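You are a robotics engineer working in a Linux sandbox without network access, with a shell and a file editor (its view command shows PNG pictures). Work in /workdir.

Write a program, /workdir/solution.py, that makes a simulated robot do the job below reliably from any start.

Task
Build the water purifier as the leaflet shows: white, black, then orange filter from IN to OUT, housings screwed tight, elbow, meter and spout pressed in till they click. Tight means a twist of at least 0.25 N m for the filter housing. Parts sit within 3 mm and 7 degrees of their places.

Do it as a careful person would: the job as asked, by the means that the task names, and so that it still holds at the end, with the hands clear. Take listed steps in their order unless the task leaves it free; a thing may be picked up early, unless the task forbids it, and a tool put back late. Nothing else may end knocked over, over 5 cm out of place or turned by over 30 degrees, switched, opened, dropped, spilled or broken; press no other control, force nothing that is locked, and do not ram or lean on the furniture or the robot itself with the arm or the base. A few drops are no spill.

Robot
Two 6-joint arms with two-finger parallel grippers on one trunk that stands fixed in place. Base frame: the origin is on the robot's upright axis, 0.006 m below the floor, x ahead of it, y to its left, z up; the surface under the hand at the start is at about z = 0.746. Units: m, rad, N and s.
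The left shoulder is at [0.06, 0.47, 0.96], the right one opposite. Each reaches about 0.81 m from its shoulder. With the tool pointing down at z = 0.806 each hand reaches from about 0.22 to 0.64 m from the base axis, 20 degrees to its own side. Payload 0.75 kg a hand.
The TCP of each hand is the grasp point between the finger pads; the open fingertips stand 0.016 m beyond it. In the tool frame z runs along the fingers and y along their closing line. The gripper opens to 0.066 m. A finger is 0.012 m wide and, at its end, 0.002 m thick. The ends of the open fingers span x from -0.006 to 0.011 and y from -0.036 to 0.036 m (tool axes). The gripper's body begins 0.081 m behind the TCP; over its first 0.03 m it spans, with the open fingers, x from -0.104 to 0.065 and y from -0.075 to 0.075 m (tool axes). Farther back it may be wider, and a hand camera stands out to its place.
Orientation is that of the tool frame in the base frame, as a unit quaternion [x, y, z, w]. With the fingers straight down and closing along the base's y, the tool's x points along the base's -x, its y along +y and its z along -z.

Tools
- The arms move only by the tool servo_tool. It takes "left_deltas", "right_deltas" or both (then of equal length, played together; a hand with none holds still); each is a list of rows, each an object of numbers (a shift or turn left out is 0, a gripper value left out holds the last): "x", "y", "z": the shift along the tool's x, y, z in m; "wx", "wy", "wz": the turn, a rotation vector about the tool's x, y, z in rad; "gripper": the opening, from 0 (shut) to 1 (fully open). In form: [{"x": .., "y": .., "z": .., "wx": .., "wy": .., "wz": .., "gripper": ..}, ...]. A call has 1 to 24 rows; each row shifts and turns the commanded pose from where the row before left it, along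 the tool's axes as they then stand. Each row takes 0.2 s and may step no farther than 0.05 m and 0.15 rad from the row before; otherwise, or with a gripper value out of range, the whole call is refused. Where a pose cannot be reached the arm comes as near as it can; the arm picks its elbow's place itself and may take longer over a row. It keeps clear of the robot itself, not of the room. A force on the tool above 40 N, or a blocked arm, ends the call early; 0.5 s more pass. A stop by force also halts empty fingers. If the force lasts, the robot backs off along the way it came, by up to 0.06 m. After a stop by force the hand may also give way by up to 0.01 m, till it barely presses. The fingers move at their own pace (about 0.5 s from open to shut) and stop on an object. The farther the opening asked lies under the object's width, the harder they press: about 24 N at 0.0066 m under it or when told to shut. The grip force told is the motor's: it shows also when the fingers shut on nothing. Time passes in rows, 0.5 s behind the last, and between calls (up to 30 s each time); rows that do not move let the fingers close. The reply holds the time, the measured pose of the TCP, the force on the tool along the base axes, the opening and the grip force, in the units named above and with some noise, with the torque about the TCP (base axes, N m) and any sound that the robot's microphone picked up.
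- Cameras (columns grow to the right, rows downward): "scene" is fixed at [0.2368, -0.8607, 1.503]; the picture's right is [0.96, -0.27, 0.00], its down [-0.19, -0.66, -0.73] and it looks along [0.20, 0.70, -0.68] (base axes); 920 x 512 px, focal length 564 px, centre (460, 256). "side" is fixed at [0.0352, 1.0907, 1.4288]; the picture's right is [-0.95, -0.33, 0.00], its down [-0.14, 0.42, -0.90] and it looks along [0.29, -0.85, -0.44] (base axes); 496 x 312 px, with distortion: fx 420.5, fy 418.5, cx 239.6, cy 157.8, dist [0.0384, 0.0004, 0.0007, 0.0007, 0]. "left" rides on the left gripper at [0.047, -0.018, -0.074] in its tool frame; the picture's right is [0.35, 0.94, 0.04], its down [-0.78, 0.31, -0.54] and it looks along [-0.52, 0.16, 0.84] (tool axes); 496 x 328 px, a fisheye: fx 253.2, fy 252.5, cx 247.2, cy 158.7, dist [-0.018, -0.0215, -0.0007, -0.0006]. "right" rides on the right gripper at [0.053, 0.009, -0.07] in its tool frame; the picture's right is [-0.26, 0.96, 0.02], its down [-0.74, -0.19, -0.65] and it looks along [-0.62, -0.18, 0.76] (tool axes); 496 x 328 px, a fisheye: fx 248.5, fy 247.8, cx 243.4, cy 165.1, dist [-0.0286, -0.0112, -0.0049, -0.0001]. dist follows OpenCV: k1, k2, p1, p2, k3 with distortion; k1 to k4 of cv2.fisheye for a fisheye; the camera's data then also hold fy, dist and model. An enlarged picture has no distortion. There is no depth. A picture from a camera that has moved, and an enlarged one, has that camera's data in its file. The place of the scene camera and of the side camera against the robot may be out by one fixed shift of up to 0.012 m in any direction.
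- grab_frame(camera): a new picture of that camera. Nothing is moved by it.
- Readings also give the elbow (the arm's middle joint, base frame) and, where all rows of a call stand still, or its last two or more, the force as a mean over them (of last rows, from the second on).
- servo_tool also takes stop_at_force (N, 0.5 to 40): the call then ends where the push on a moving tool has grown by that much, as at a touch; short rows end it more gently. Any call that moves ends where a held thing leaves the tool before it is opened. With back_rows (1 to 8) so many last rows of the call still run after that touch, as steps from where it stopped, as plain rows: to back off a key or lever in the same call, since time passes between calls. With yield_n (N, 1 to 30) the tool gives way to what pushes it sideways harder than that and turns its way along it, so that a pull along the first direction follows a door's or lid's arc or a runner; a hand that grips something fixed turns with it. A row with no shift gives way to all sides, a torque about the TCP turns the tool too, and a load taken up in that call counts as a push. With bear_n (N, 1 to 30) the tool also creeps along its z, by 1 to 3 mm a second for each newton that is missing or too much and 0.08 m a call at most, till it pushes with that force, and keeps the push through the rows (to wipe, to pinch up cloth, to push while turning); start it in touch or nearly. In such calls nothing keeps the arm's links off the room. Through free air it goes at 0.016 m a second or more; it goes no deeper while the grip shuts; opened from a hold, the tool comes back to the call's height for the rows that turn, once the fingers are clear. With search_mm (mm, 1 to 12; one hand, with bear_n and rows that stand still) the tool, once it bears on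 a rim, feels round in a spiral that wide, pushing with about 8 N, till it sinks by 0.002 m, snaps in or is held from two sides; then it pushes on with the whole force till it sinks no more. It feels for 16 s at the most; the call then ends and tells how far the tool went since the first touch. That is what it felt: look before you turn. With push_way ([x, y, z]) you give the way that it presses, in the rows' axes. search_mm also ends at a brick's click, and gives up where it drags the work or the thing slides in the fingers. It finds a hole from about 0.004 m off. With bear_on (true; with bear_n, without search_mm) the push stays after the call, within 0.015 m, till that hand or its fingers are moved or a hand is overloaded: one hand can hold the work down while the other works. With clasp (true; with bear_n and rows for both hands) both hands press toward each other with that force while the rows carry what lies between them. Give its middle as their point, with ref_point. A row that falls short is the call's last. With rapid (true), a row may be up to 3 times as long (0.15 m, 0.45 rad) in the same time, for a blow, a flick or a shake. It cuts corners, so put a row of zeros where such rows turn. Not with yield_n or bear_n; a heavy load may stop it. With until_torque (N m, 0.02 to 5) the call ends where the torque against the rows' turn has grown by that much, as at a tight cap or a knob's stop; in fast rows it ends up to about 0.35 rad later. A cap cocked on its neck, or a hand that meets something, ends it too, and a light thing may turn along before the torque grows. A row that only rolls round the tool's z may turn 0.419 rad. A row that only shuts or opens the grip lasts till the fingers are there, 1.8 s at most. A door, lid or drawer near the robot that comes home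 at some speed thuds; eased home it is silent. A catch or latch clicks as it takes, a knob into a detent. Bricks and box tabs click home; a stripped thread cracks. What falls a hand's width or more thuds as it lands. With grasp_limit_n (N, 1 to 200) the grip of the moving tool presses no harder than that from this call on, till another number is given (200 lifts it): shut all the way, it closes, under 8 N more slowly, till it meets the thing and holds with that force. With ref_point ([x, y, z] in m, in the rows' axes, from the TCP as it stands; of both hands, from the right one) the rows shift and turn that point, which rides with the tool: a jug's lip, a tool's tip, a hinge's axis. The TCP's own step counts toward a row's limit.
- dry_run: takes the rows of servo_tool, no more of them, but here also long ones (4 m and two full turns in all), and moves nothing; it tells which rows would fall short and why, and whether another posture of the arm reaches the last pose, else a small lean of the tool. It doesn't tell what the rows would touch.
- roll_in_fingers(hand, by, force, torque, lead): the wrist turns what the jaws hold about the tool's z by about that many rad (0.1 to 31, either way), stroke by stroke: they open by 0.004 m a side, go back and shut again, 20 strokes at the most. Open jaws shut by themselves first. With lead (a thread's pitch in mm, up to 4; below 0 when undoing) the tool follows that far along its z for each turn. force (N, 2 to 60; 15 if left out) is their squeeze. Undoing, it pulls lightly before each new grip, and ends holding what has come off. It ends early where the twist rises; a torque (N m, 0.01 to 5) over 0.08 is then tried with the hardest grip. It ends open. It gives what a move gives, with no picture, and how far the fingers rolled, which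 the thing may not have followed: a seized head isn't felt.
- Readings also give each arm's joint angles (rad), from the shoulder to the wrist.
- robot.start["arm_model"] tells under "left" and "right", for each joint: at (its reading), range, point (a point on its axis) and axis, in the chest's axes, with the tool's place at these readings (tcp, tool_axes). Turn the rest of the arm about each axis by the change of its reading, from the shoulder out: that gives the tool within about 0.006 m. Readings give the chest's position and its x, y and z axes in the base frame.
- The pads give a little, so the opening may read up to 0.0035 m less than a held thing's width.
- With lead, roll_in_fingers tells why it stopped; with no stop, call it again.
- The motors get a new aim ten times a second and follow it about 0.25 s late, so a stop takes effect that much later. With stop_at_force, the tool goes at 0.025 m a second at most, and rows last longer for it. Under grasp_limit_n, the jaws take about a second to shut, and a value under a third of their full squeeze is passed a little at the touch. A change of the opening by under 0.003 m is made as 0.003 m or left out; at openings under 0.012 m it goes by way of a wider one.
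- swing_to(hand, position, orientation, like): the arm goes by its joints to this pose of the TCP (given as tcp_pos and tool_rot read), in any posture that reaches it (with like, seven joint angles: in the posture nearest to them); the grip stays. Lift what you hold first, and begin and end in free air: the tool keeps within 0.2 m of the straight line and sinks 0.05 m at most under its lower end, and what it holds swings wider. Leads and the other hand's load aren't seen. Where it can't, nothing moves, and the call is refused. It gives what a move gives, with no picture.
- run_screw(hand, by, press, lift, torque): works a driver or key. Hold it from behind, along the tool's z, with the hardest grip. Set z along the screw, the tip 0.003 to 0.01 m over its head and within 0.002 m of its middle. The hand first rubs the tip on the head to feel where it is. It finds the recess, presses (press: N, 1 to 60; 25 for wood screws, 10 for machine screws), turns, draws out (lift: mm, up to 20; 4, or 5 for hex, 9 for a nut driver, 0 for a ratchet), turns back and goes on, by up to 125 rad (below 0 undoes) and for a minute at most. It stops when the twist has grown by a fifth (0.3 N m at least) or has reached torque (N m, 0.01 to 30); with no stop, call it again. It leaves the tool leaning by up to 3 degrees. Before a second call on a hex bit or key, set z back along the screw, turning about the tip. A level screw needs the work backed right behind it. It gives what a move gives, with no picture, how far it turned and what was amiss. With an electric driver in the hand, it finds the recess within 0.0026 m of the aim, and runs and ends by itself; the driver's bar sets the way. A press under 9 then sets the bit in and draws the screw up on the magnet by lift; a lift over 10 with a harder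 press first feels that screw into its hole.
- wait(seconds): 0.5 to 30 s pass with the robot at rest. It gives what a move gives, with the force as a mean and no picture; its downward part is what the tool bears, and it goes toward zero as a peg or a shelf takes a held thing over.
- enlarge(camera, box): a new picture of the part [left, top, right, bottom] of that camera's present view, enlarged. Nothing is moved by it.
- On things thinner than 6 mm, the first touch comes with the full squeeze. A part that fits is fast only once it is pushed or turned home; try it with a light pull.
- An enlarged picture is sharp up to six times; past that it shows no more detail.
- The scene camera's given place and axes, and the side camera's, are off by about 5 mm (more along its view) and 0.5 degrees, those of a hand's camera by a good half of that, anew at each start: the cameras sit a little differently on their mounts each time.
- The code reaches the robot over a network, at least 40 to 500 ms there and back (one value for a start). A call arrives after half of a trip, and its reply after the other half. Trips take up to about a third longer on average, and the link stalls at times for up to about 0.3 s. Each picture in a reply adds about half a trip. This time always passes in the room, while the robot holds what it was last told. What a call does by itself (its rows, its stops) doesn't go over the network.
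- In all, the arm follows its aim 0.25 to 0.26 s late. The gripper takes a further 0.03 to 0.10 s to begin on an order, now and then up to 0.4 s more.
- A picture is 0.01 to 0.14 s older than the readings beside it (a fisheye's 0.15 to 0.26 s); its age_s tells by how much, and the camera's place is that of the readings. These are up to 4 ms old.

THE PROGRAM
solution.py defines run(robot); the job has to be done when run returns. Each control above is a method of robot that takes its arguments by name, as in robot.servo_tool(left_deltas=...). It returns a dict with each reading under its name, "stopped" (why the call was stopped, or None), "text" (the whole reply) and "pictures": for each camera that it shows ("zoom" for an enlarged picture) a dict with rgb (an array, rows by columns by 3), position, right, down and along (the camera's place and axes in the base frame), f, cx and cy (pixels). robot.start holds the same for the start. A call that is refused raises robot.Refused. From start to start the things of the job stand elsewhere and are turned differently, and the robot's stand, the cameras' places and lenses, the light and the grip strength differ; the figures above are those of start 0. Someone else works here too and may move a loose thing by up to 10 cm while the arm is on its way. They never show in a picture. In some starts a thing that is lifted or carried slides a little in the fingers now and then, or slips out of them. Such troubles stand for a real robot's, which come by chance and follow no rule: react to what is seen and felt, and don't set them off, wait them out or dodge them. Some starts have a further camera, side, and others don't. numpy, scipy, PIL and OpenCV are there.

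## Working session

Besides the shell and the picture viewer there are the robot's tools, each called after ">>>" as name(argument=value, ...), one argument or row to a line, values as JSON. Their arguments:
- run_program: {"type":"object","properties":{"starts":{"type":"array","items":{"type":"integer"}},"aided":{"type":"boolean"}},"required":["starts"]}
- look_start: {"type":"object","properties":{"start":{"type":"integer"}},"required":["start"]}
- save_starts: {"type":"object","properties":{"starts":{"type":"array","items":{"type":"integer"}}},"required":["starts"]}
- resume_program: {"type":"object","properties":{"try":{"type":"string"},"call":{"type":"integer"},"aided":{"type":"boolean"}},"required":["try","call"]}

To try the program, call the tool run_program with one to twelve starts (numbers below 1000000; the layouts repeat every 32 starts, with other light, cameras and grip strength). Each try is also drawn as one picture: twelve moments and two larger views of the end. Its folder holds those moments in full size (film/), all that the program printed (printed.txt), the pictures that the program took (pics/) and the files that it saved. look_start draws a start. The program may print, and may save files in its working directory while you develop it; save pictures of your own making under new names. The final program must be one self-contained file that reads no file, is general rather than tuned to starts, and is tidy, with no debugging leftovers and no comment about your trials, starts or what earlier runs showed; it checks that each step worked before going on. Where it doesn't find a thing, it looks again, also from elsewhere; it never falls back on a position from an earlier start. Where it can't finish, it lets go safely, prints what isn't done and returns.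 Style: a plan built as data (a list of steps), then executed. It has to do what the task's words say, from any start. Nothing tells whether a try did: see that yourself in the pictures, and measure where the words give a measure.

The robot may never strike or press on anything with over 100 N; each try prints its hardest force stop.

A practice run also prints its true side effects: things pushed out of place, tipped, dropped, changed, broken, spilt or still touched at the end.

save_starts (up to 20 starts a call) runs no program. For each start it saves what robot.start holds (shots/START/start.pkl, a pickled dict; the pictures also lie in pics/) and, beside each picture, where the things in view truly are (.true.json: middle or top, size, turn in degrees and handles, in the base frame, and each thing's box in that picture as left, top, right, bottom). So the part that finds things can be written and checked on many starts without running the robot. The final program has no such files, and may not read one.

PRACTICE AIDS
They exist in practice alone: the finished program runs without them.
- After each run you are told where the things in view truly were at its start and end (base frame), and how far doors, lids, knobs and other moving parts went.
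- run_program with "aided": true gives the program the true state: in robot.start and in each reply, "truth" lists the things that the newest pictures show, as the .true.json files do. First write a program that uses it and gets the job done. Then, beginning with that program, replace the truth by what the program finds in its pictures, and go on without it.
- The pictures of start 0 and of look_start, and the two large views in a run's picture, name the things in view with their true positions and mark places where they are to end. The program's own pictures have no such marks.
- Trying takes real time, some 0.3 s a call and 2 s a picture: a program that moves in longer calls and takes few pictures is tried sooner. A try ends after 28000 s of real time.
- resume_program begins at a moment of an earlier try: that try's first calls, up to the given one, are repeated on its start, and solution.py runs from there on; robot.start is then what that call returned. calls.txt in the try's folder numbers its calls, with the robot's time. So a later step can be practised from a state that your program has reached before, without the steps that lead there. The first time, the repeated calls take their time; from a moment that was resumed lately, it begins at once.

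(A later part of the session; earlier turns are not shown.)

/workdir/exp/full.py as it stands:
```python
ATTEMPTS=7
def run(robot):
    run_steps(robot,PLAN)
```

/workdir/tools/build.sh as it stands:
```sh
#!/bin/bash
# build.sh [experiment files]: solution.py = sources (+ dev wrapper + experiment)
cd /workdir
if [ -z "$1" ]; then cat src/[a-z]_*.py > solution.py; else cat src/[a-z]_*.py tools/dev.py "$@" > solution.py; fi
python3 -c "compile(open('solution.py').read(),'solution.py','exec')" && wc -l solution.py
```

View /workdir/runs/030_start23/film.png

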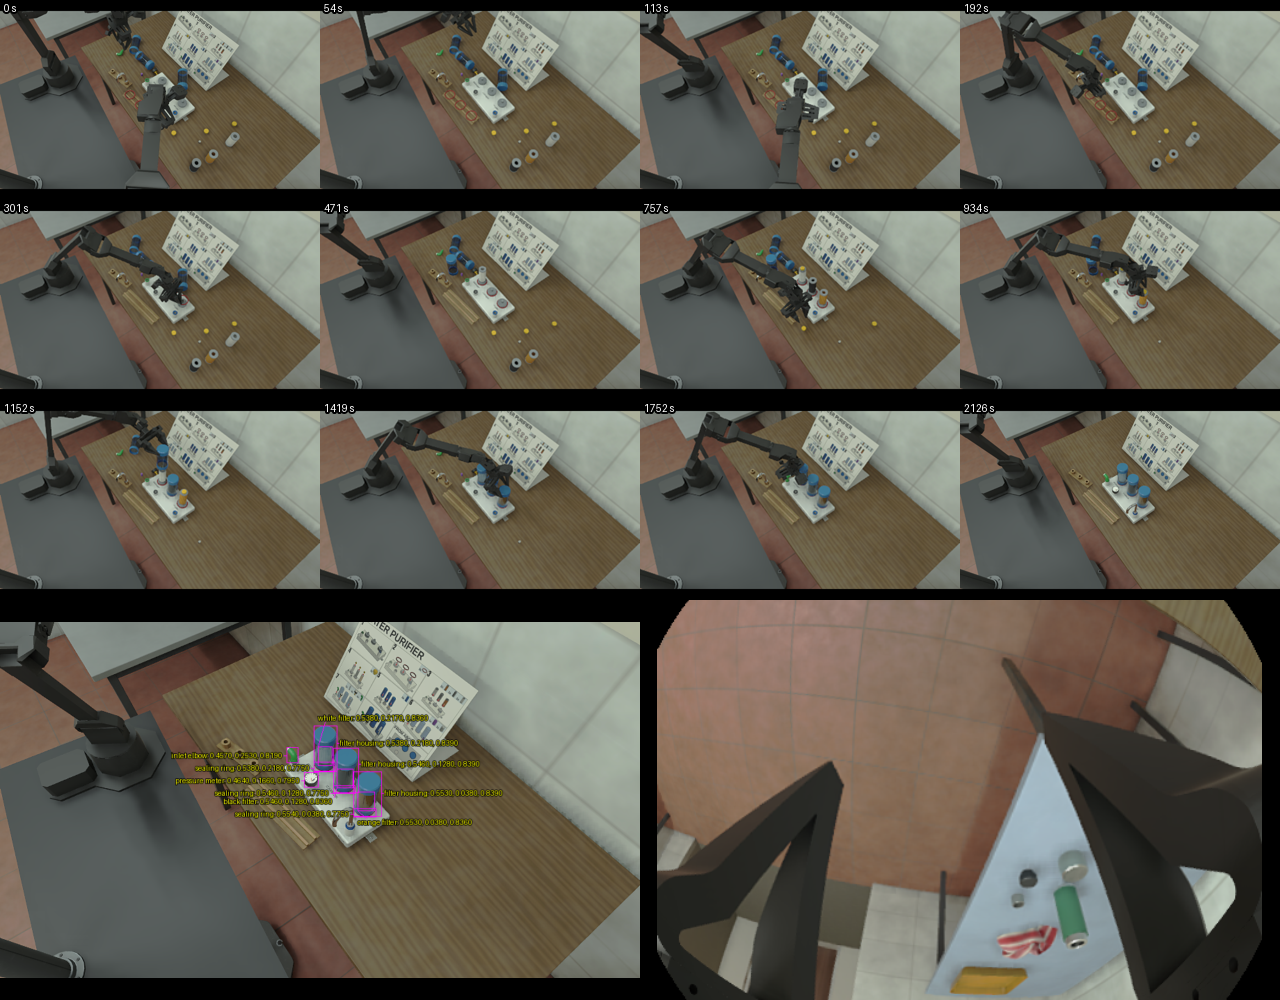

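>>> run_program(
  starts=[27,28,29,30,31],
)

```text
start 27: the program ran to its end; ended at 2465 s after 1643 calls; force stops 4, the hardest at 74 N; side effects: none; picture: runs/031_start27/film.png
truly, at the start (base frame, m): sealing ring middle [0.32, 0.0, 0.753], turned 79.0 degrees; white filter middle [0.295, -0.332, 0.784], turned -42.0 degrees; filter plug middle [0.488, -0.338, 0.745], turned 15.0 degrees; sealing ring middle [0.303, -0.088, 0.753], turned 82.0 degrees; black filter middle [0.493, -0.565, 0.784], turned -35.0 degrees; filter plug middle [0.542, -0.234, 0.745], turned -48.0 degrees; sealing ring middle [0.287, -0.177, 0.753], turned -96.0 degrees; orange filter middle [0.413, -0.446, 0.784], turned 144.0 degrees; filter plug middle [0.356, -0.362, 0.745], turned -28.0 degrees; inlet strainer middle [0.453, -0.308, 0.745], turned 77.0 degrees; flow restrictor middle [0.536, 0.042, 0.745], turned -134.0 degrees; filter housing middle [0.524, 0.122, 0.766], turned 1.0 degrees; filter housing middle [0.691, 0.199, 0.766], turned 172.0 degrees; filter housing middle [0.479, 0.363, 0.766], turned 78.0 degrees; inlet elbow middle [0.607, 0.128, 0.745], turned -176.0 degrees; pressure meter middle [0.291, 0.386, 0.757], turned -140.0 degrees
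truly, at the end (base frame, m): sealing ring middle [0.481, 0.015, 0.769], turned -2.0 degrees; white filter middle [0.48, 0.016, 0.83], turned -164.0 degrees; filter plug middle [0.48, 0.015, 0.878], turned 171.0 degrees; sealing ring middle [0.478, -0.074, 0.769], turned -116.0 degrees; black filter middle [0.479, -0.073, 0.83], turned 174.0 degrees; filter plug middle [0.477, -0.164, 0.878], turned -148.0 degrees; sealing ring middle [0.477, -0.165, 0.769], turned -19.0 degrees; orange filter middle [0.478, -0.164, 0.83], turned -96.0 degrees; filter plug middle [0.479, -0.073, 0.878], turned 152.0 degrees; inlet strainer middle [0.403, 0.052, 0.775], turned -132.0 degrees; filter housing middle [0.48, 0.016, 0.833], turned 157.0 degrees; filter housing middle [0.477, -0.164, 0.833], turned 62.0 degrees; filter housing middle [0.479, -0.074, 0.833], turned 150.0 degrees; inlet elbow middle [0.403, 0.059, 0.813], turned -91.0 degrees; pressure meter middle [0.401, -0.028, 0.789], turned -20.0 degrees; outlet spout middle [0.375, -0.199, 0.845], turned -88.0 degrees
The purifier is built.

start 28: the program ran to its end; ended at 1419 s after 977 calls; force stops 0; side effects: none; picture: runs/031_start28/film.png
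truly, at the start (base frame, m): sealing ring middle [0.354, -0.079, 0.748], turned -108.0 degrees; white filter middle [0.65, -0.209, 0.779], turned 87.0 degrees; filter plug middle [0.513, -0.417, 0.74], turned -66.0 degrees; sealing ring middle [0.357, -0.169, 0.748], turned 92.0 degrees; black filter middle [0.545, -0.452, 0.779], turned 108.0 degrees; filter plug middle [0.43, -0.388, 0.74], turned -58.0 degrees; sealing ring middle [0.359, -0.259, 0.748], turned 94.0 degrees; orange filter middle [0.394, -0.514, 0.779], turned -123.0 degrees; filter plug middle [0.639, -0.373, 0.74], turned -87.0 degrees; inlet strainer middle [0.328, -0.009, 0.741], turned 24.0 degrees; flow restrictor middle [0.535, -0.636, 0.741], turned 134.0 degrees; filter housing middle [0.649, 0.048, 0.762], turned -31.0 degrees; filter housing middle [0.342, 0.157, 0.762], turned -135.0 degrees; filter housing middle [0.436, 0.325, 0.762], turned 159.0 degrees; inlet elbow middle [0.595, 0.257, 0.742], turned 18.0 degrees; pressure meter middle [0.517, -0.016, 0.759], turned -46.0 degrees
truly, at the end (base frame, m): sealing ring middle [0.545, -0.176, 0.764], turned 71.0 degrees; white filter middle [0.546, -0.087, 0.826], turned -173.0 degrees; filter plug middle [0.542, -0.178, 0.874], turned 173.0 degrees; sealing ring middle [0.547, -0.086, 0.764], turned -82.0 degrees; black filter middle [0.543, -0.177, 0.826], turned 26.0 degrees; filter plug middle [0.546, -0.088, 0.874], turned -127.0 degrees; sealing ring middle [0.541, -0.267, 0.764], turned 152.0 degrees; orange filter middle [0.542, -0.267, 0.826], turned -106.0 degrees; filter plug middle [0.541, -0.267, 0.874], turned -19.0 degrees; inlet strainer middle [0.328, -0.009, 0.741], turned 24.0 degrees; flow restrictor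 middle [0.535, -0.636, 0.741], turned 134.0 degrees; filter housing middle [0.649, 0.048, 0.762], turned -31.0 degrees; filter housing middle [0.544, -0.177, 0.828], turned -171.0 degrees; filter housing middle [0.436, 0.325, 0.762], turned 159.0 degrees; inlet elbow middle [0.567, 0.206, 0.741], turned 31.0 degrees; pressure meter middle [0.367, 0.145, 0.753], turned -145.0 degrees
Stopped, because the housing was hemmed in. Not done: screw a housing tight over the white filter; screw a housing tight over the orange filter; put the strainer into IN; put the restrictor into OUT; click the elbow into IN; bring the spout over early if the meter would bar its way; click the meter into its port; click the spout into OUT.

start 29: the program ran to its end; ended at 1658 s after 1158 calls; force stops 0; side effects: none; picture: runs/031_start29/film.png
truly, at the start (base frame, m): sealing ring middle [0.362, -0.171, 0.75], turned -84.0 degrees; white filter middle [0.617, -0.377, 0.781], turned 147.0 degrees; filter plug middle [0.29, -0.512, 0.742], turned 170.0 degrees; sealing ring middle [0.37, -0.257, 0.75], turned -107.0 degrees; black filter middle [0.577, -0.449, 0.781], turned 110.0 degrees; filter plug middle [0.403, -0.472, 0.742], turned 14.0 degrees; sealing ring middle [0.38, -0.35, 0.75], turned -102.0 degrees; orange filter middle [0.59, -0.709, 0.781], turned 43.0 degrees; filter plug middle [0.402, -0.581, 0.742], turned 147.0 degrees; inlet strainer middle [0.581, -0.276, 0.743], turned -109.0 degrees; flow restrictor middle [0.3, -0.339, 0.743], turned -150.0 degrees; filter housing middle [0.612, 0.074, 0.764], turned -85.0 degrees; filter housing middle [0.469, 0.11, 0.764], turned -27.0 degrees; filter housing middle [0.304, 0.18, 0.764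], turned 23.0 degrees; inlet elbow middle [0.437, -0.018, 0.744], turned -14.0 degrees; pressure meter middle [0.494, 0.243, 0.755], turned 144.0 degrees
truly, at the end (base frame, m): sealing ring middle [0.511, -0.253, 0.766], turned 18.0 degrees; white filter middle [0.51, -0.163, 0.828], turned -92.0 degrees; sealing ring middle [0.51, -0.163, 0.766], turned 52.0 degrees; black filter middle [0.512, -0.253, 0.828], turned 109.0 degrees; filter plug middle [0.512, -0.253, 0.876], turned -36.0 degrees; sealing ring middle [0.514, -0.343, 0.766], turned -60.0 degrees; orange filter middle [0.515, -0.343, 0.828], turned 45.0 degrees; filter plug middle [0.511, -0.162, 0.876], turned 28.0 degrees; flow restrictor middle [0.438, -0.381, 0.773], turned 16.0 degrees; filter housing middle [0.515, -0.343, 0.83], turned 69.0 degrees; filter housing middle [0.509, -0.163, 0.83], turned -103.0 degrees; filter housing middle [0.512, -0.253, 0.83], turned -167.0 degrees; inlet elbow middle [0.43, -0.124, 0.811], turned -88.0 degrees; pressure meter middle [0.433, -0.211, 0.787], turned 156.0 degrees; outlet spout middle [0.414, -0.382, 0.843], turned -88.0 degrees
The purifier is built.

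start 30: the program ran to its end; ended at 1643 s after 1074 calls; force stops 0; side effects: none; picture: runs/031_start30/film.png
truly, at the start (base frame, m): sealing ring middle [0.317, -0.096, 0.757], turned 95.0 degrees; white filter middle [0.614, -0.05, 0.788], turned 74.0 degrees; filter plug middle [0.481, -0.314, 0.749], turned 5.0 degrees; sealing ring middle [0.332, -0.185, 0.757], turned -84.0 degrees; black filter middle [0.637, -0.181, 0.788], turned -140.0 degrees; filter plug middle [0.407, -0.5, 0.749], turned 1.0 degrees; sealing ring middle [0.346, -0.275, 0.757], turned 99.0 degrees; orange filter middle [0.536, -0.403, 0.788], turned 75.0 degrees; filter plug middle [0.374, -0.456, 0.749], turned -164.0 degrees; inlet strainer middle [0.525, 0.305, 0.749], turned 141.0 degrees; flow restrictor middle [0.492, -0.389, 0.749], turned -134.0 degrees; filter housing middle [0.514, 0.144, 0.77], turned -171.0 degrees; filter housing middle [0.52, 0.419, 0.77], turned -124.0 degrees; filter housing middle [0.258, 0.227, 0.77], turned -118.0 degrees; inlet elbow middle [0.618, 0.23, 0.75], turned -110.0 degrees; pressure meter middle [0.611, 0.051, 0.761], turned 135.0 degrees
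truly, at the end (base frame, m): sealing ring middle [0.504, -0.19, 0.773], turned -155.0 degrees; white filter middle [0.498, -0.01, 0.834], turned 106.0 degrees; filter plug middle [0.504, -0.191, 0.882], turned 76.0 degrees; sealing ring middle [0.497, -0.011, 0.773], turned 112.0 degrees; black filter middle [0.501, -0.1, 0.834], turned -59.0 degrees; filter plug middle [0.498, -0.011, 0.882], turned -108.0 degrees; sealing ring middle [0.501, -0.1, 0.773], turned 9.0 degrees; orange filter middle [0.504, -0.19, 0.834], turned -153.0 degrees; filter plug middle [0.501, -0.1, 0.882], turned 97.0 degrees; inlet strainer middle [0.419, 0.022, 0.779], turned -114.0 degrees; flow restrictor middle [0.427, -0.227, 0.779], turned 38.0 degrees; filter housing middle [0.498, -0.011, 0.837], turned 111.0 degrees; filter housing middle [0.501, -0.1, 0.837], turned 154.0 degrees; filter housing middle [0.504, -0.19, 0.837], turned -158.0 degrees; inlet elbow middle [0.419, 0.029, 0.817], turned -88.0 degrees; pressure meter middle [0.421, -0.058, 0.794], turned 159.0 degrees
The purifier is built.

start 31: the program ran to its end; ended at 1959 s after 1211 calls; force stops 0; side effects: none; picture: runs/031_start31/film.png
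truly, at the start (base frame, m): sealing ring middle [0.329, 0.085, 0.754], turned -81.0 degrees; white filter middle [0.245, -0.275, 0.785], turned 161.0 degrees; filter plug middle [0.573, -0.178, 0.746], turned 115.0 degrees; sealing ring middle [0.313, -0.004, 0.754], turned 75.0 degrees; black filter middle [0.424, -0.319, 0.785], turned -152.0 degrees; filter plug middle [0.655, -0.434, 0.746], turned -65.0 degrees; sealing ring middle [0.297, -0.092, 0.754], turned 79.0 degrees; orange filter middle [0.396, -0.232, 0.785], turned 158.0 degrees; filter plug middle [0.583, 0.047, 0.746], turned -57.0 degrees; inlet strainer middle [0.469, -0.33, 0.747], turned 22.0 degrees; flow restrictor middle [0.265, -0.174, 0.747], turned -62.0 degrees; filter housing middle [0.53, 0.156, 0.767], turned 148.0 degrees; filter housing middle [0.469, 0.279, 0.767], turned 5.0 degrees; filter housing middle [0.491, 0.389, 0.767], turned 5.0 degrees; inlet elbow middle [0.378, 0.421, 0.747], turned 172.0 degrees; pressure meter middle [0.634, 0.213, 0.759], turned -170.0 degrees
truly, at the end (base frame, m): sealing ring middle [0.499, 0.053, 0.77], turned -140.0 degrees; white filter middle [0.502, 0.052, 0.834], turned 93.0 degrees; sealing ring middle [0.479, -0.127, 0.77], turned 67.0 degrees; black filter middle [0.489, -0.038, 0.832], turned 119.0 degrees; sealing ring middle [0.489, -0.037, 0.77], turned -78.0 degrees; orange filter middle [0.48, -0.127, 0.831], turned -58.0 degrees; filter plug middle [0.479, -0.127, 0.879], turned -45.0 degrees; inlet strainer middle [0.425, 0.095, 0.777], turned 95.0 degrees; flow restrictor middle [0.398, -0.153, 0.777], turned 121.0 degrees; filter housing middle [0.489, -0.038, 0.834], turned 164.0 degrees; filter housing middle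 [0.499, 0.052, 0.834], turned 83.0 degrees; filter housing middle [0.48, -0.127, 0.834], turned 161.0 degrees; inlet elbow middle [0.426, 0.102, 0.814], turned -98.0 degrees; pressure meter middle [0.416, 0.015, 0.791], turned -157.0 degrees; outlet spout middle [0.375, -0.151, 0.846], turned -96.0 degrees
The purifier is built.
```

```bash
cd /workdir && cp solution.py clean_030.py; tools/build.sh exp/full.py; ls runs/031_start31/pics | wc -l; ls runs/031_start31/pics | tail -3
```

```text
2773 solution.py
618
993_zoom.png
994_zoom.json
994_zoom.png
```

View /workdir/runs/031_start31/film.png

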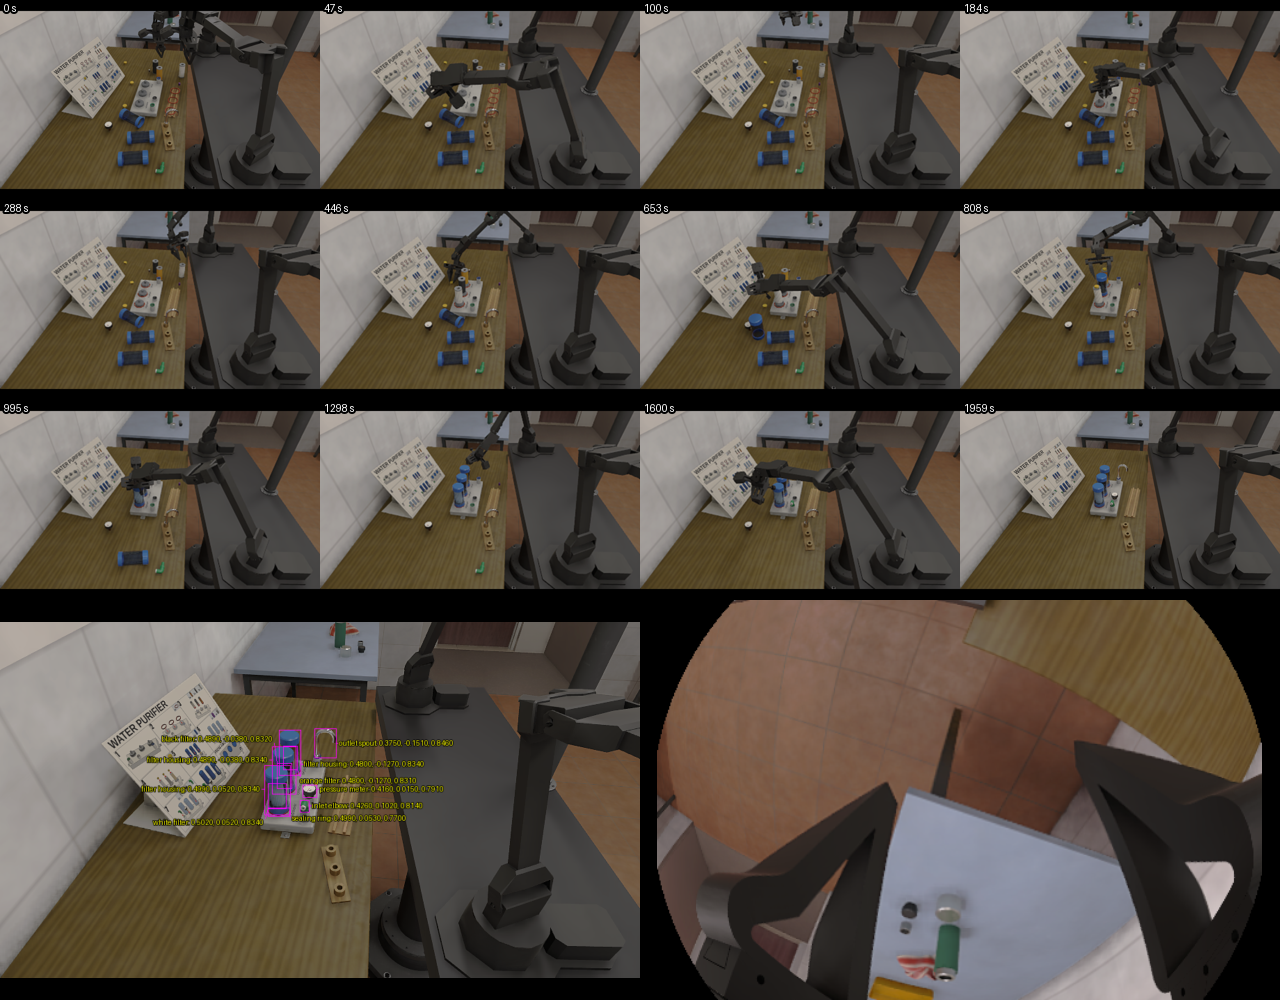

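>>> run_program(
  starts=[27,28,31,23],
)

```text
start 27: the program ran to its end; ended at 1719 s after 1154 calls; force stops 0; side effects: none; picture: runs/032_start27/film.png
truly, at the start (base frame, m): sealing ring middle [0.32, 0.0, 0.753], turned 79.0 degrees; white filter middle [0.295, -0.332, 0.784], turned -42.0 degrees; filter plug middle [0.488, -0.338, 0.745], turned 15.0 degrees; sealing ring middle [0.303, -0.088, 0.753], turned 82.0 degrees; black filter middle [0.493, -0.565, 0.784], turned -35.0 degrees; filter plug middle [0.542, -0.234, 0.745], turned -48.0 degrees; sealing ring middle [0.287, -0.177, 0.753], turned -96.0 degrees; orange filter middle [0.413, -0.446, 0.784], turned 144.0 degrees; filter plug middle [0.356, -0.362, 0.745], turned -28.0 degrees; inlet strainer middle [0.453, -0.308, 0.745], turned 77.0 degrees; flow restrictor middle [0.536, 0.042, 0.745], turned -134.0 degrees; filter housing middle [0.524, 0.122, 0.766], turned 1.0 degrees; filter housing middle [0.691, 0.199, 0.766], turned 172.0 degrees; filter housing middle [0.479, 0.363, 0.766], turned 78.0 degrees; inlet elbow middle [0.607, 0.128, 0.745], turned -176.0 degrees; pressure meter middle [0.291, 0.386, 0.757], turned -140.0 degrees
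truly, at the end (base frame, m): sealing ring middle [0.48, 0.016, 0.769], turned -3.0 degrees; white filter middle [0.48, 0.016, 0.83], turned -124.0 degrees; filter plug middle [0.48, 0.016, 0.878], turned 166.0 degrees; sealing ring middle [0.479, -0.074, 0.769], turned -130.0 degrees; black filter middle [0.479, -0.075, 0.83], turned -117.0 degrees; filter plug middle [0.478, -0.164, 0.878], turned -78.0 degrees; sealing ring middle [0.477, -0.165, 0.769], turned -13.0 degrees; orange filter middle [0.478, -0.164, 0.83], turned 103.0 degrees; filter plug middle [0.479, -0.075, 0.878], turned 161.0 degrees; inlet strainer middle [0.403, 0.051, 0.775], turned -132.0 degrees; filter housing middle [0.48, 0.016, 0.833], turned 80.0 degrees; filter housing middle [0.477, -0.164, 0.833], turned -29.0 degrees; filter housing middle [0.479, -0.074, 0.833], turned 150.0 degrees; inlet elbow middle [0.403, 0.059, 0.813], turned -90.0 degrees; pressure meter middle [0.401, -0.028, 0.789], turned -20.0 degrees; outlet spout middle [0.375, -0.199, 0.845], turned -89.0 degrees
DONE 571:housing is not where it was|1054:spout is not where it was
calls 1154 pics 297 sim 1719s cpu 105s mem 271MB

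start 28: the program ran to its end; ended at 1225 s after 818 calls; force stops 1, the hardest at 40 N; side effects: fitting block tipped; picture: runs/032_start28/film.png
truly, at the start (base frame, m): sealing ring middle [0.354, -0.079, 0.748], turned -108.0 degrees; white filter middle [0.65, -0.209, 0.779], turned 87.0 degrees; filter plug middle [0.513, -0.417, 0.74], turned -66.0 degrees; sealing ring middle [0.357, -0.169, 0.748], turned 92.0 degrees; black filter middle [0.545, -0.452, 0.779], turned 108.0 degrees; filter plug middle [0.43, -0.388, 0.74], turned -58.0 degrees; sealing ring middle [0.359, -0.259, 0.748], turned 94.0 degrees; orange filter middle [0.394, -0.514, 0.779], turned -123.0 degrees; filter plug middle [0.639, -0.373, 0.74], turned -87.0 degrees; inlet strainer middle [0.328, -0.009, 0.741], turned 24.0 degrees; flow restrictor middle [0.535, -0.636, 0.741], turned 134.0 degrees; filter housing middle [0.649, 0.048, 0.762], turned -31.0 degrees; filter housing middle [0.342, 0.157, 0.762], turned -135.0 degrees; filter housing middle [0.436, 0.325, 0.762], turned 159.0 degrees; inlet elbow middle [0.595, 0.257, 0.742], turned 18.0 degrees; pressure meter middle [0.517, -0.016, 0.759], turned -46.0 degrees
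truly, at the end (base frame, m): sealing ring middle [0.544, -0.176, 0.764], turned 24.0 degrees; white filter middle [0.546, -0.087, 0.826], turned 84.0 degrees; filter plug middle [0.544, -0.177, 0.874], turned 173.0 degrees; sealing ring middle [0.547, -0.087, 0.764], turned -89.0 degrees; black filter middle [0.544, -0.177, 0.826], turned 106.0 degrees; filter plug middle [0.546, -0.087, 0.874], turned 50.0 degrees; sealing ring middle [0.542, -0.267, 0.764], turned 153.0 degrees; orange filter middle [0.543, -0.267, 0.826], turned -86.0 degrees; filter plug middle [0.543, -0.267, 0.874], turned 1.0 degrees; inlet strainer middle [0.312, 0.012, 0.741], turned -10.0 degrees; flow restrictor middle [0.535, -0.636, 0.741], turned 134.0 degrees; filter housing middle [0.649, 0.048, 0.762], turned -31.0 degrees; filter housing middle [0.544, -0.177, 0.828], turned -40.0 degrees; filter housing middle [0.436, 0.325, 0.762], turned 159.0 degrees; inlet elbow middle [0.367, 0.142, 0.741], turned 149.0 degrees; pressure meter middle [0.379, -0.027, 0.746], turned -112.0 degrees
FAILED 19 screw a housing tight over the white filter 583:something held left arm up|724:housing was hemmed in|738:elbow is not where it was|757:something held left arm up|759:something held left arm up|774:meter needs another hold|803:housing was hemmed in|811:something held right arm up
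calls 818 pics 305 sim 1224s cpu 167s mem 185MB

start 31: the program ran to its end; ended at 1784 s after 1098 calls; force stops 0; side effects: none; picture: runs/032_start31/film.png
truly, at the start (base frame, m): sealing ring middle [0.329, 0.085, 0.754], turned -81.0 degrees; white filter middle [0.245, -0.275, 0.785], turned 161.0 degrees; filter plug middle [0.573, -0.178, 0.746], turned 115.0 degrees; sealing ring middle [0.313, -0.004, 0.754], turned 75.0 degrees; black filter middle [0.424, -0.319, 0.785], turned -152.0 degrees; filter plug middle [0.655, -0.434, 0.746], turned -65.0 degrees; sealing ring middle [0.297, -0.092, 0.754], turned 79.0 degrees; orange filter middle [0.396, -0.232, 0.785], turned 158.0 degrees; filter plug middle [0.583, 0.047, 0.746], turned -57.0 degrees; inlet strainer middle [0.469, -0.33, 0.747], turned 22.0 degrees; flow restrictor middle [0.265, -0.174, 0.747], turned -62.0 degrees; filter housing middle [0.53, 0.156, 0.767], turned 148.0 degrees; filter housing middle [0.469, 0.279, 0.767], turned 5.0 degrees; filter housing middle [0.491, 0.389, 0.767], turned 5.0 degrees; inlet elbow middle [0.378, 0.421, 0.747], turned 172.0 degrees; pressure meter middle [0.634, 0.213, 0.759], turned -170.0 degrees
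truly, at the end (base frame, m): sealing ring middle [0.499, 0.052, 0.77], turned -139.0 degrees; white filter middle [0.499, 0.052, 0.831], turned 95.0 degrees; sealing ring middle [0.489, -0.037, 0.77], turned 99.0 degrees; black filter middle [0.489, -0.038, 0.832], turned 120.0 degrees; sealing ring middle [0.48, -0.127, 0.77], turned -110.0 degrees; orange filter middle [0.48, -0.127, 0.831], turned -17.0 degrees; filter plug middle [0.479, -0.126, 0.879], turned -35.0 degrees; inlet strainer middle [0.425, 0.095, 0.777], turned 80.0 degrees; flow restrictor middle [0.398, -0.153, 0.777], turned 120.0 degrees; filter housing middle [0.489, -0.038, 0.834], turned 73.0 degrees; filter housing middle [0.499, 0.052, 0.834], turned 85.0 degrees; filter housing middle [0.48, -0.127, 0.834], turned 176.0 degrees; inlet elbow middle [0.426, 0.102, 0.814], turned -98.0 degrees; pressure meter middle [0.416, 0.015, 0.791], turned -157.0 degrees; outlet spout middle [0.375, -0.152, 0.846], turned -93.0 degrees
DONE 435:plug was hemmed in
calls 1098 pics 278 sim 1783s cpu 75s mem 284MB

start 23: the program ran to its end; ended at 2107 s after 1377 calls; force stops 1, the hardest at 44 N; side effects: none; picture: runs/032_start23/film.png
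truly, at the start (base frame, m): sealing ring middle [0.342, 0.241, 0.759], turned -59.0 degrees; white filter middle [0.637, -0.255, 0.79], turned 170.0 degrees; filter plug middle [0.723, -0.191, 0.751], turned -103.0 degrees; sealing ring middle [0.361, 0.153, 0.759], turned 102.0 degrees; black filter middle [0.416, -0.261, 0.79], turned -165.0 degrees; filter plug middle [0.575, -0.149, 0.751], turned 45.0 degrees; sealing ring middle [0.38, 0.067, 0.759], turned -78.0 degrees; orange filter middle [0.502, -0.269, 0.79], turned -144.0 degrees; filter plug middle [0.429, -0.073, 0.751], turned -80.0 degrees; inlet strainer middle [0.512, -0.177, 0.751], turned 98.0 degrees; flow restrictor middle [0.469, 0.338, 0.751], turned 96.0 degrees; filter housing middle [0.53, 0.41, 0.772], turned 100.0 degrees; filter housing middle [0.645, 0.169, 0.772], turned 55.0 degrees; filter housing middle [0.544, 0.563, 0.772], turned -127.0 degrees; inlet elbow middle [0.433, 0.567, 0.752], turned -50.0 degrees; pressure meter middle [0.547, 0.307, 0.756], turned 70.0 degrees
truly, at the end (base frame, m): sealing ring middle [0.545, 0.128, 0.775], turned -144.0 degrees; white filter middle [0.538, 0.218, 0.836], turned -36.0 degrees; filter plug middle [0.552, 0.037, 0.884], turned -87.0 degrees; sealing ring middle [0.538, 0.218, 0.775], turned -115.0 degrees; black filter middle [0.546, 0.128, 0.836], turned 50.0 degrees; filter plug middle [0.545, 0.128, 0.884], turned 48.0 degrees; sealing ring middle [0.552, 0.037, 0.775], turned -151.0 degrees; orange filter middle [0.553, 0.038, 0.836], turned -138.0 degrees; filter plug middle [0.538, 0.217, 0.885], turned -145.0 degrees; inlet strainer middle [0.458, 0.246, 0.781], turned 103.0 degrees; flow restrictor middle [0.478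, -0.003, 0.781], turned -159.0 degrees; filter housing middle [0.538, 0.218, 0.839], turned -153.0 degrees; filter housing middle [0.546, 0.128, 0.839], turned -91.0 degrees; filter housing middle [0.553, 0.038, 0.839], turned -166.0 degrees; inlet elbow middle [0.457, 0.253, 0.819], turned -85.0 degrees; pressure meter middle [0.464, 0.166, 0.795], turned 26.0 degrees
DONE 498:plug is not where it was|650:housing slid in fingers|658:housing slid in fingers
calls 1377 pics 361 sim 2106s cpu 90s mem 270MB
```

```bash
cd /workdir && grep -E "STEP|LEG|TROUBLE|LOCATED|stop" runs/032_start28/log.txt | awk '$1>=180' | grep -v "filter\|plug" | cut -c1-150 | awk '{$2=""; print}' | uniq -f0 | awk '!/ inf /{print; n=0} / inf /{if(n++<1)print}' | head -70
```

```text
220  LEG ring 2.3 2.4s right tilt 20>20 w5 from [ 352.7 -173.1 749.8] to [ 0. 90. 17.] yaw 180 True
235  LEG ring 2.4 0.0s right held tilt 21>21 w5 from [ 352.6 -170.3 779.2] to [ 0. 90. 17.] yaw 180 True
252  LEG ring 2.3 2.2s right tilt 0>0 w5 from [350.6 -82.9 749. ] to [ 0. 0. 17.] yaw 110 True
266  LEG ring 2.4 0.0s right held tilt 0>0 w4 from [352.5 -79.9 780.4] to [ 0. 0. 17.] yaw 130 True
284  LEG ring 2.3 1.1s right tilt 5>5 w5 from [ 353.5 -262.9 748.9] to [ 0. -90. 17.] yaw 130 True
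297  LEG ring 2.1 0.0s right held tilt 5>5 w5 from [ 355.6 -259.5 782.4] to [ 0. -90. 17.] yaw 60 True
316  STEP 7 set aside the parts that would get out of reach
316  LEG housing 4.9 0.3s left tilt 41>50 w59 from [646. 41.7 762.4] to [384.7 20.1 0. ] yaw -110 False
316  LEG housing 8.0 0.3s left tilt 30>36 w57 from [562.7 92. 762.4] to [595.4 153.4 29.4] yaw -30 False
316  LEG strainer 2.1 0.5s right tilt 10>10 w12 from [323.7 -12.3 742.1] to [-78. 125. 31.] yaw 10 True
316  LEG meter 4.6 1.9s left tilt 55>55 w38 from [517. -22.7 754. ] to [-78. 45. 3.] yaw 50 True
564  STEP 17 set aside the parts that would get out of reach
564  LEG housing 5.0 0.3s left tilt 41>50 w59 from [646.1 41.5 761.9] to [384.7 20.1 0. ] yaw -110 False
564  LEG housing 8.0 0.4s left tilt 30>36 w57 from [562.8 92. 761.9] to [595.4 153.4 29.4] yaw -30 False
564  LEG strainer 2.1 0.7s right tilt 10>10 w12 from [323.5 -12.2 741.5] to [-78. 125. 31.] yaw 20 True
564  LEG meter 4.6 2.5s left tilt 55>55 w38 from [516.9 -22.8 753.4] to [-78. 45. 3.] yaw 50 True
564  LEG housing 4.2 0.7s left tilt 50>40 w59 from [340.6 151.3 761.9] to [384.7 20.1 0. ] yaw -130 False
580  LEG housing 4.0 0.2s left held tilt 50>40 w59 from [340.3 153. 795.3] to [384.7 20.1 0. ] yaw 0 False
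583  TROUBLE something held the left arm up
583  LEG housing 4.0 0.2s left held tilt 41>40 w59 from [385.8 16.8 816.9] to [384.7 20.1 0. ] yaw -130 False
598  LEG housing 2.0 0.0s right tilt 20>20 w59 from [385.8 19.2 794.3] to [ 0. 0. 11.] yaw 140 True
615  LEG housing 2.0 0.0s right held tilt 20>20 w59 from [386.5 18.8 822.4] to [ 0. 0. 11.] yaw 140 True
692  LEG housing inf 0.4s
692  LEG housing 3.9 0.0s left tilt 32>60 w59 from [646.6 40.7 762. ] to [ 0. 90. 11.] yaw -40 True
692  LEG housing inf 0.2s
692  LEG housing 9.5 0.3s left tilt 10>41 w57 from [563.4 91.2 762. ] to [573.9 26.9 29.4] yaw -30 False
692  LEG housing inf 0.3s
692  LEG housing 3.9 0.0s left tilt 32>60 w59 from [646.6 40.7 762. ] to [ 0. 90. 11.] yaw -40 True
724  TROUBLE the housing was hemmed in
733  LOCATED meter True [364.7 -19.9 752.7] [379.9 -20.4 745.9] [ 0.8 -0.4 0.4]
733  LEG housing inf 0.4s
733  LEG housing 4.0 0.0s left tilt 32>60 w59 from [646.4 39.9 761.2] to [ 0. 90. 11.] yaw -40 True
733  LEG housing inf 0.2s
733  LEG housing 9.6 0.3s left tilt 14>41 w57 from [563.3 90.4 761.2] to [573.9 26.9 29.4] yaw -30 False
733  LEG housing inf 0.2s
733  LEG housing 4.0 0.0s left tilt 32>60 w59 from [646.4 39.9 761.2] to [ 0. 90. 11.] yaw -40 True
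738  TROUBLE the elbow is not where it was
742  LOCATED elbow True [584.2 196.7 741.8] [594.9 250.6 741.5] [ 0.3 -1. -0. ]
742  LEG housing inf 0.5s
742  LEG housing 4.0 0.0s left tilt 32>60 w59 from [646.4 39.9 761.2] to [ 0. 90. 11.] yaw -40 True
742  LEG housing inf 0.2s
742  LEG housing 7.2 0.3s left tilt 30>41 w57 from [563.3 90.3 761.2] to [533.9 46.9 29.4] yaw -30 False
742  LEG housing inf 0.3s
742  LEG housing 4.0 0.0s left tilt 32>60 w59 from [646.4 39.9 761.2] to [ 0. 90. 11.] yaw -40 True
757  TROUBLE something held the left arm up
759  STOPPED stopped in row 3 (left hand): the force on the tool passed its limit at 40 N (the readings are from after the stop); the commanded
759  TROUBLE something held the left arm up
769  LOCATED elbow True [387.1 138.2 776.1] [426. 208.8 741.6] [-0.4 -0.9 -0.1]
769  LEG housing inf 0.5s
769  LEG housing 4.0 0.0s left tilt 32>60 w59 from [646.5 39.8 761.2] to [ 0. 90. 11.] yaw -40 True
769  LEG housing inf 0.2s
769  LEG housing 7.2 0.3s left tilt 30>41 w57 from [563.3 90.3 761.2] to [533.9 46.9 29.4] yaw -30 False
769  LEG housing inf 0.3s
769  LEG housing 4.0 0.0s left tilt 32>60 w59 from [646.5 39.8 761.2] to [ 0. 90. 11.] yaw -40 True
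774  TROUBLE the meter needs another hold
774  LEG housing inf 0.5s
774  LEG housing 4.0 0.0s left tilt 32>60 w59 from [646.4 39.8 761.2] to [ 0. 90. 11.] yaw -40 True
774  LEG housing inf 0.2s
774  LEG housing 7.2 0.3s left tilt 30>41 w57 from [563.3 90.3 761.2] to [533.9 46.9 29.4] yaw -30 False
774  LEG housing inf 0.3s
774  LEG housing 4.0 0.0s left tilt 32>60 w59 from [646.4 39.8 761.2] to [ 0. 90. 11.] yaw -40 True
803  TROUBLE the housing was hemmed in
803  LEG housing inf 0.5s
803  LEG housing 4.0 0.0s left tilt 32>60 w59 from [646.2 40. 761.3] to [ 0. 90. 11.] yaw -40 True
803  LEG housing inf 0.2s
803  LEG housing 7.2 0.3s left tilt 30>41 w57 from [563. 90.4 761.3] to [533.9 46.9 29.4] yaw -30 False
803  LEG housing inf 0.3s
803  LEG housing 4.0 0.0s left tilt 32>60 w59 from [646.2 40. 761.3] to [ 0. 90. 11.] yaw -40 True
811  TROUBLE something held the right arm up
```

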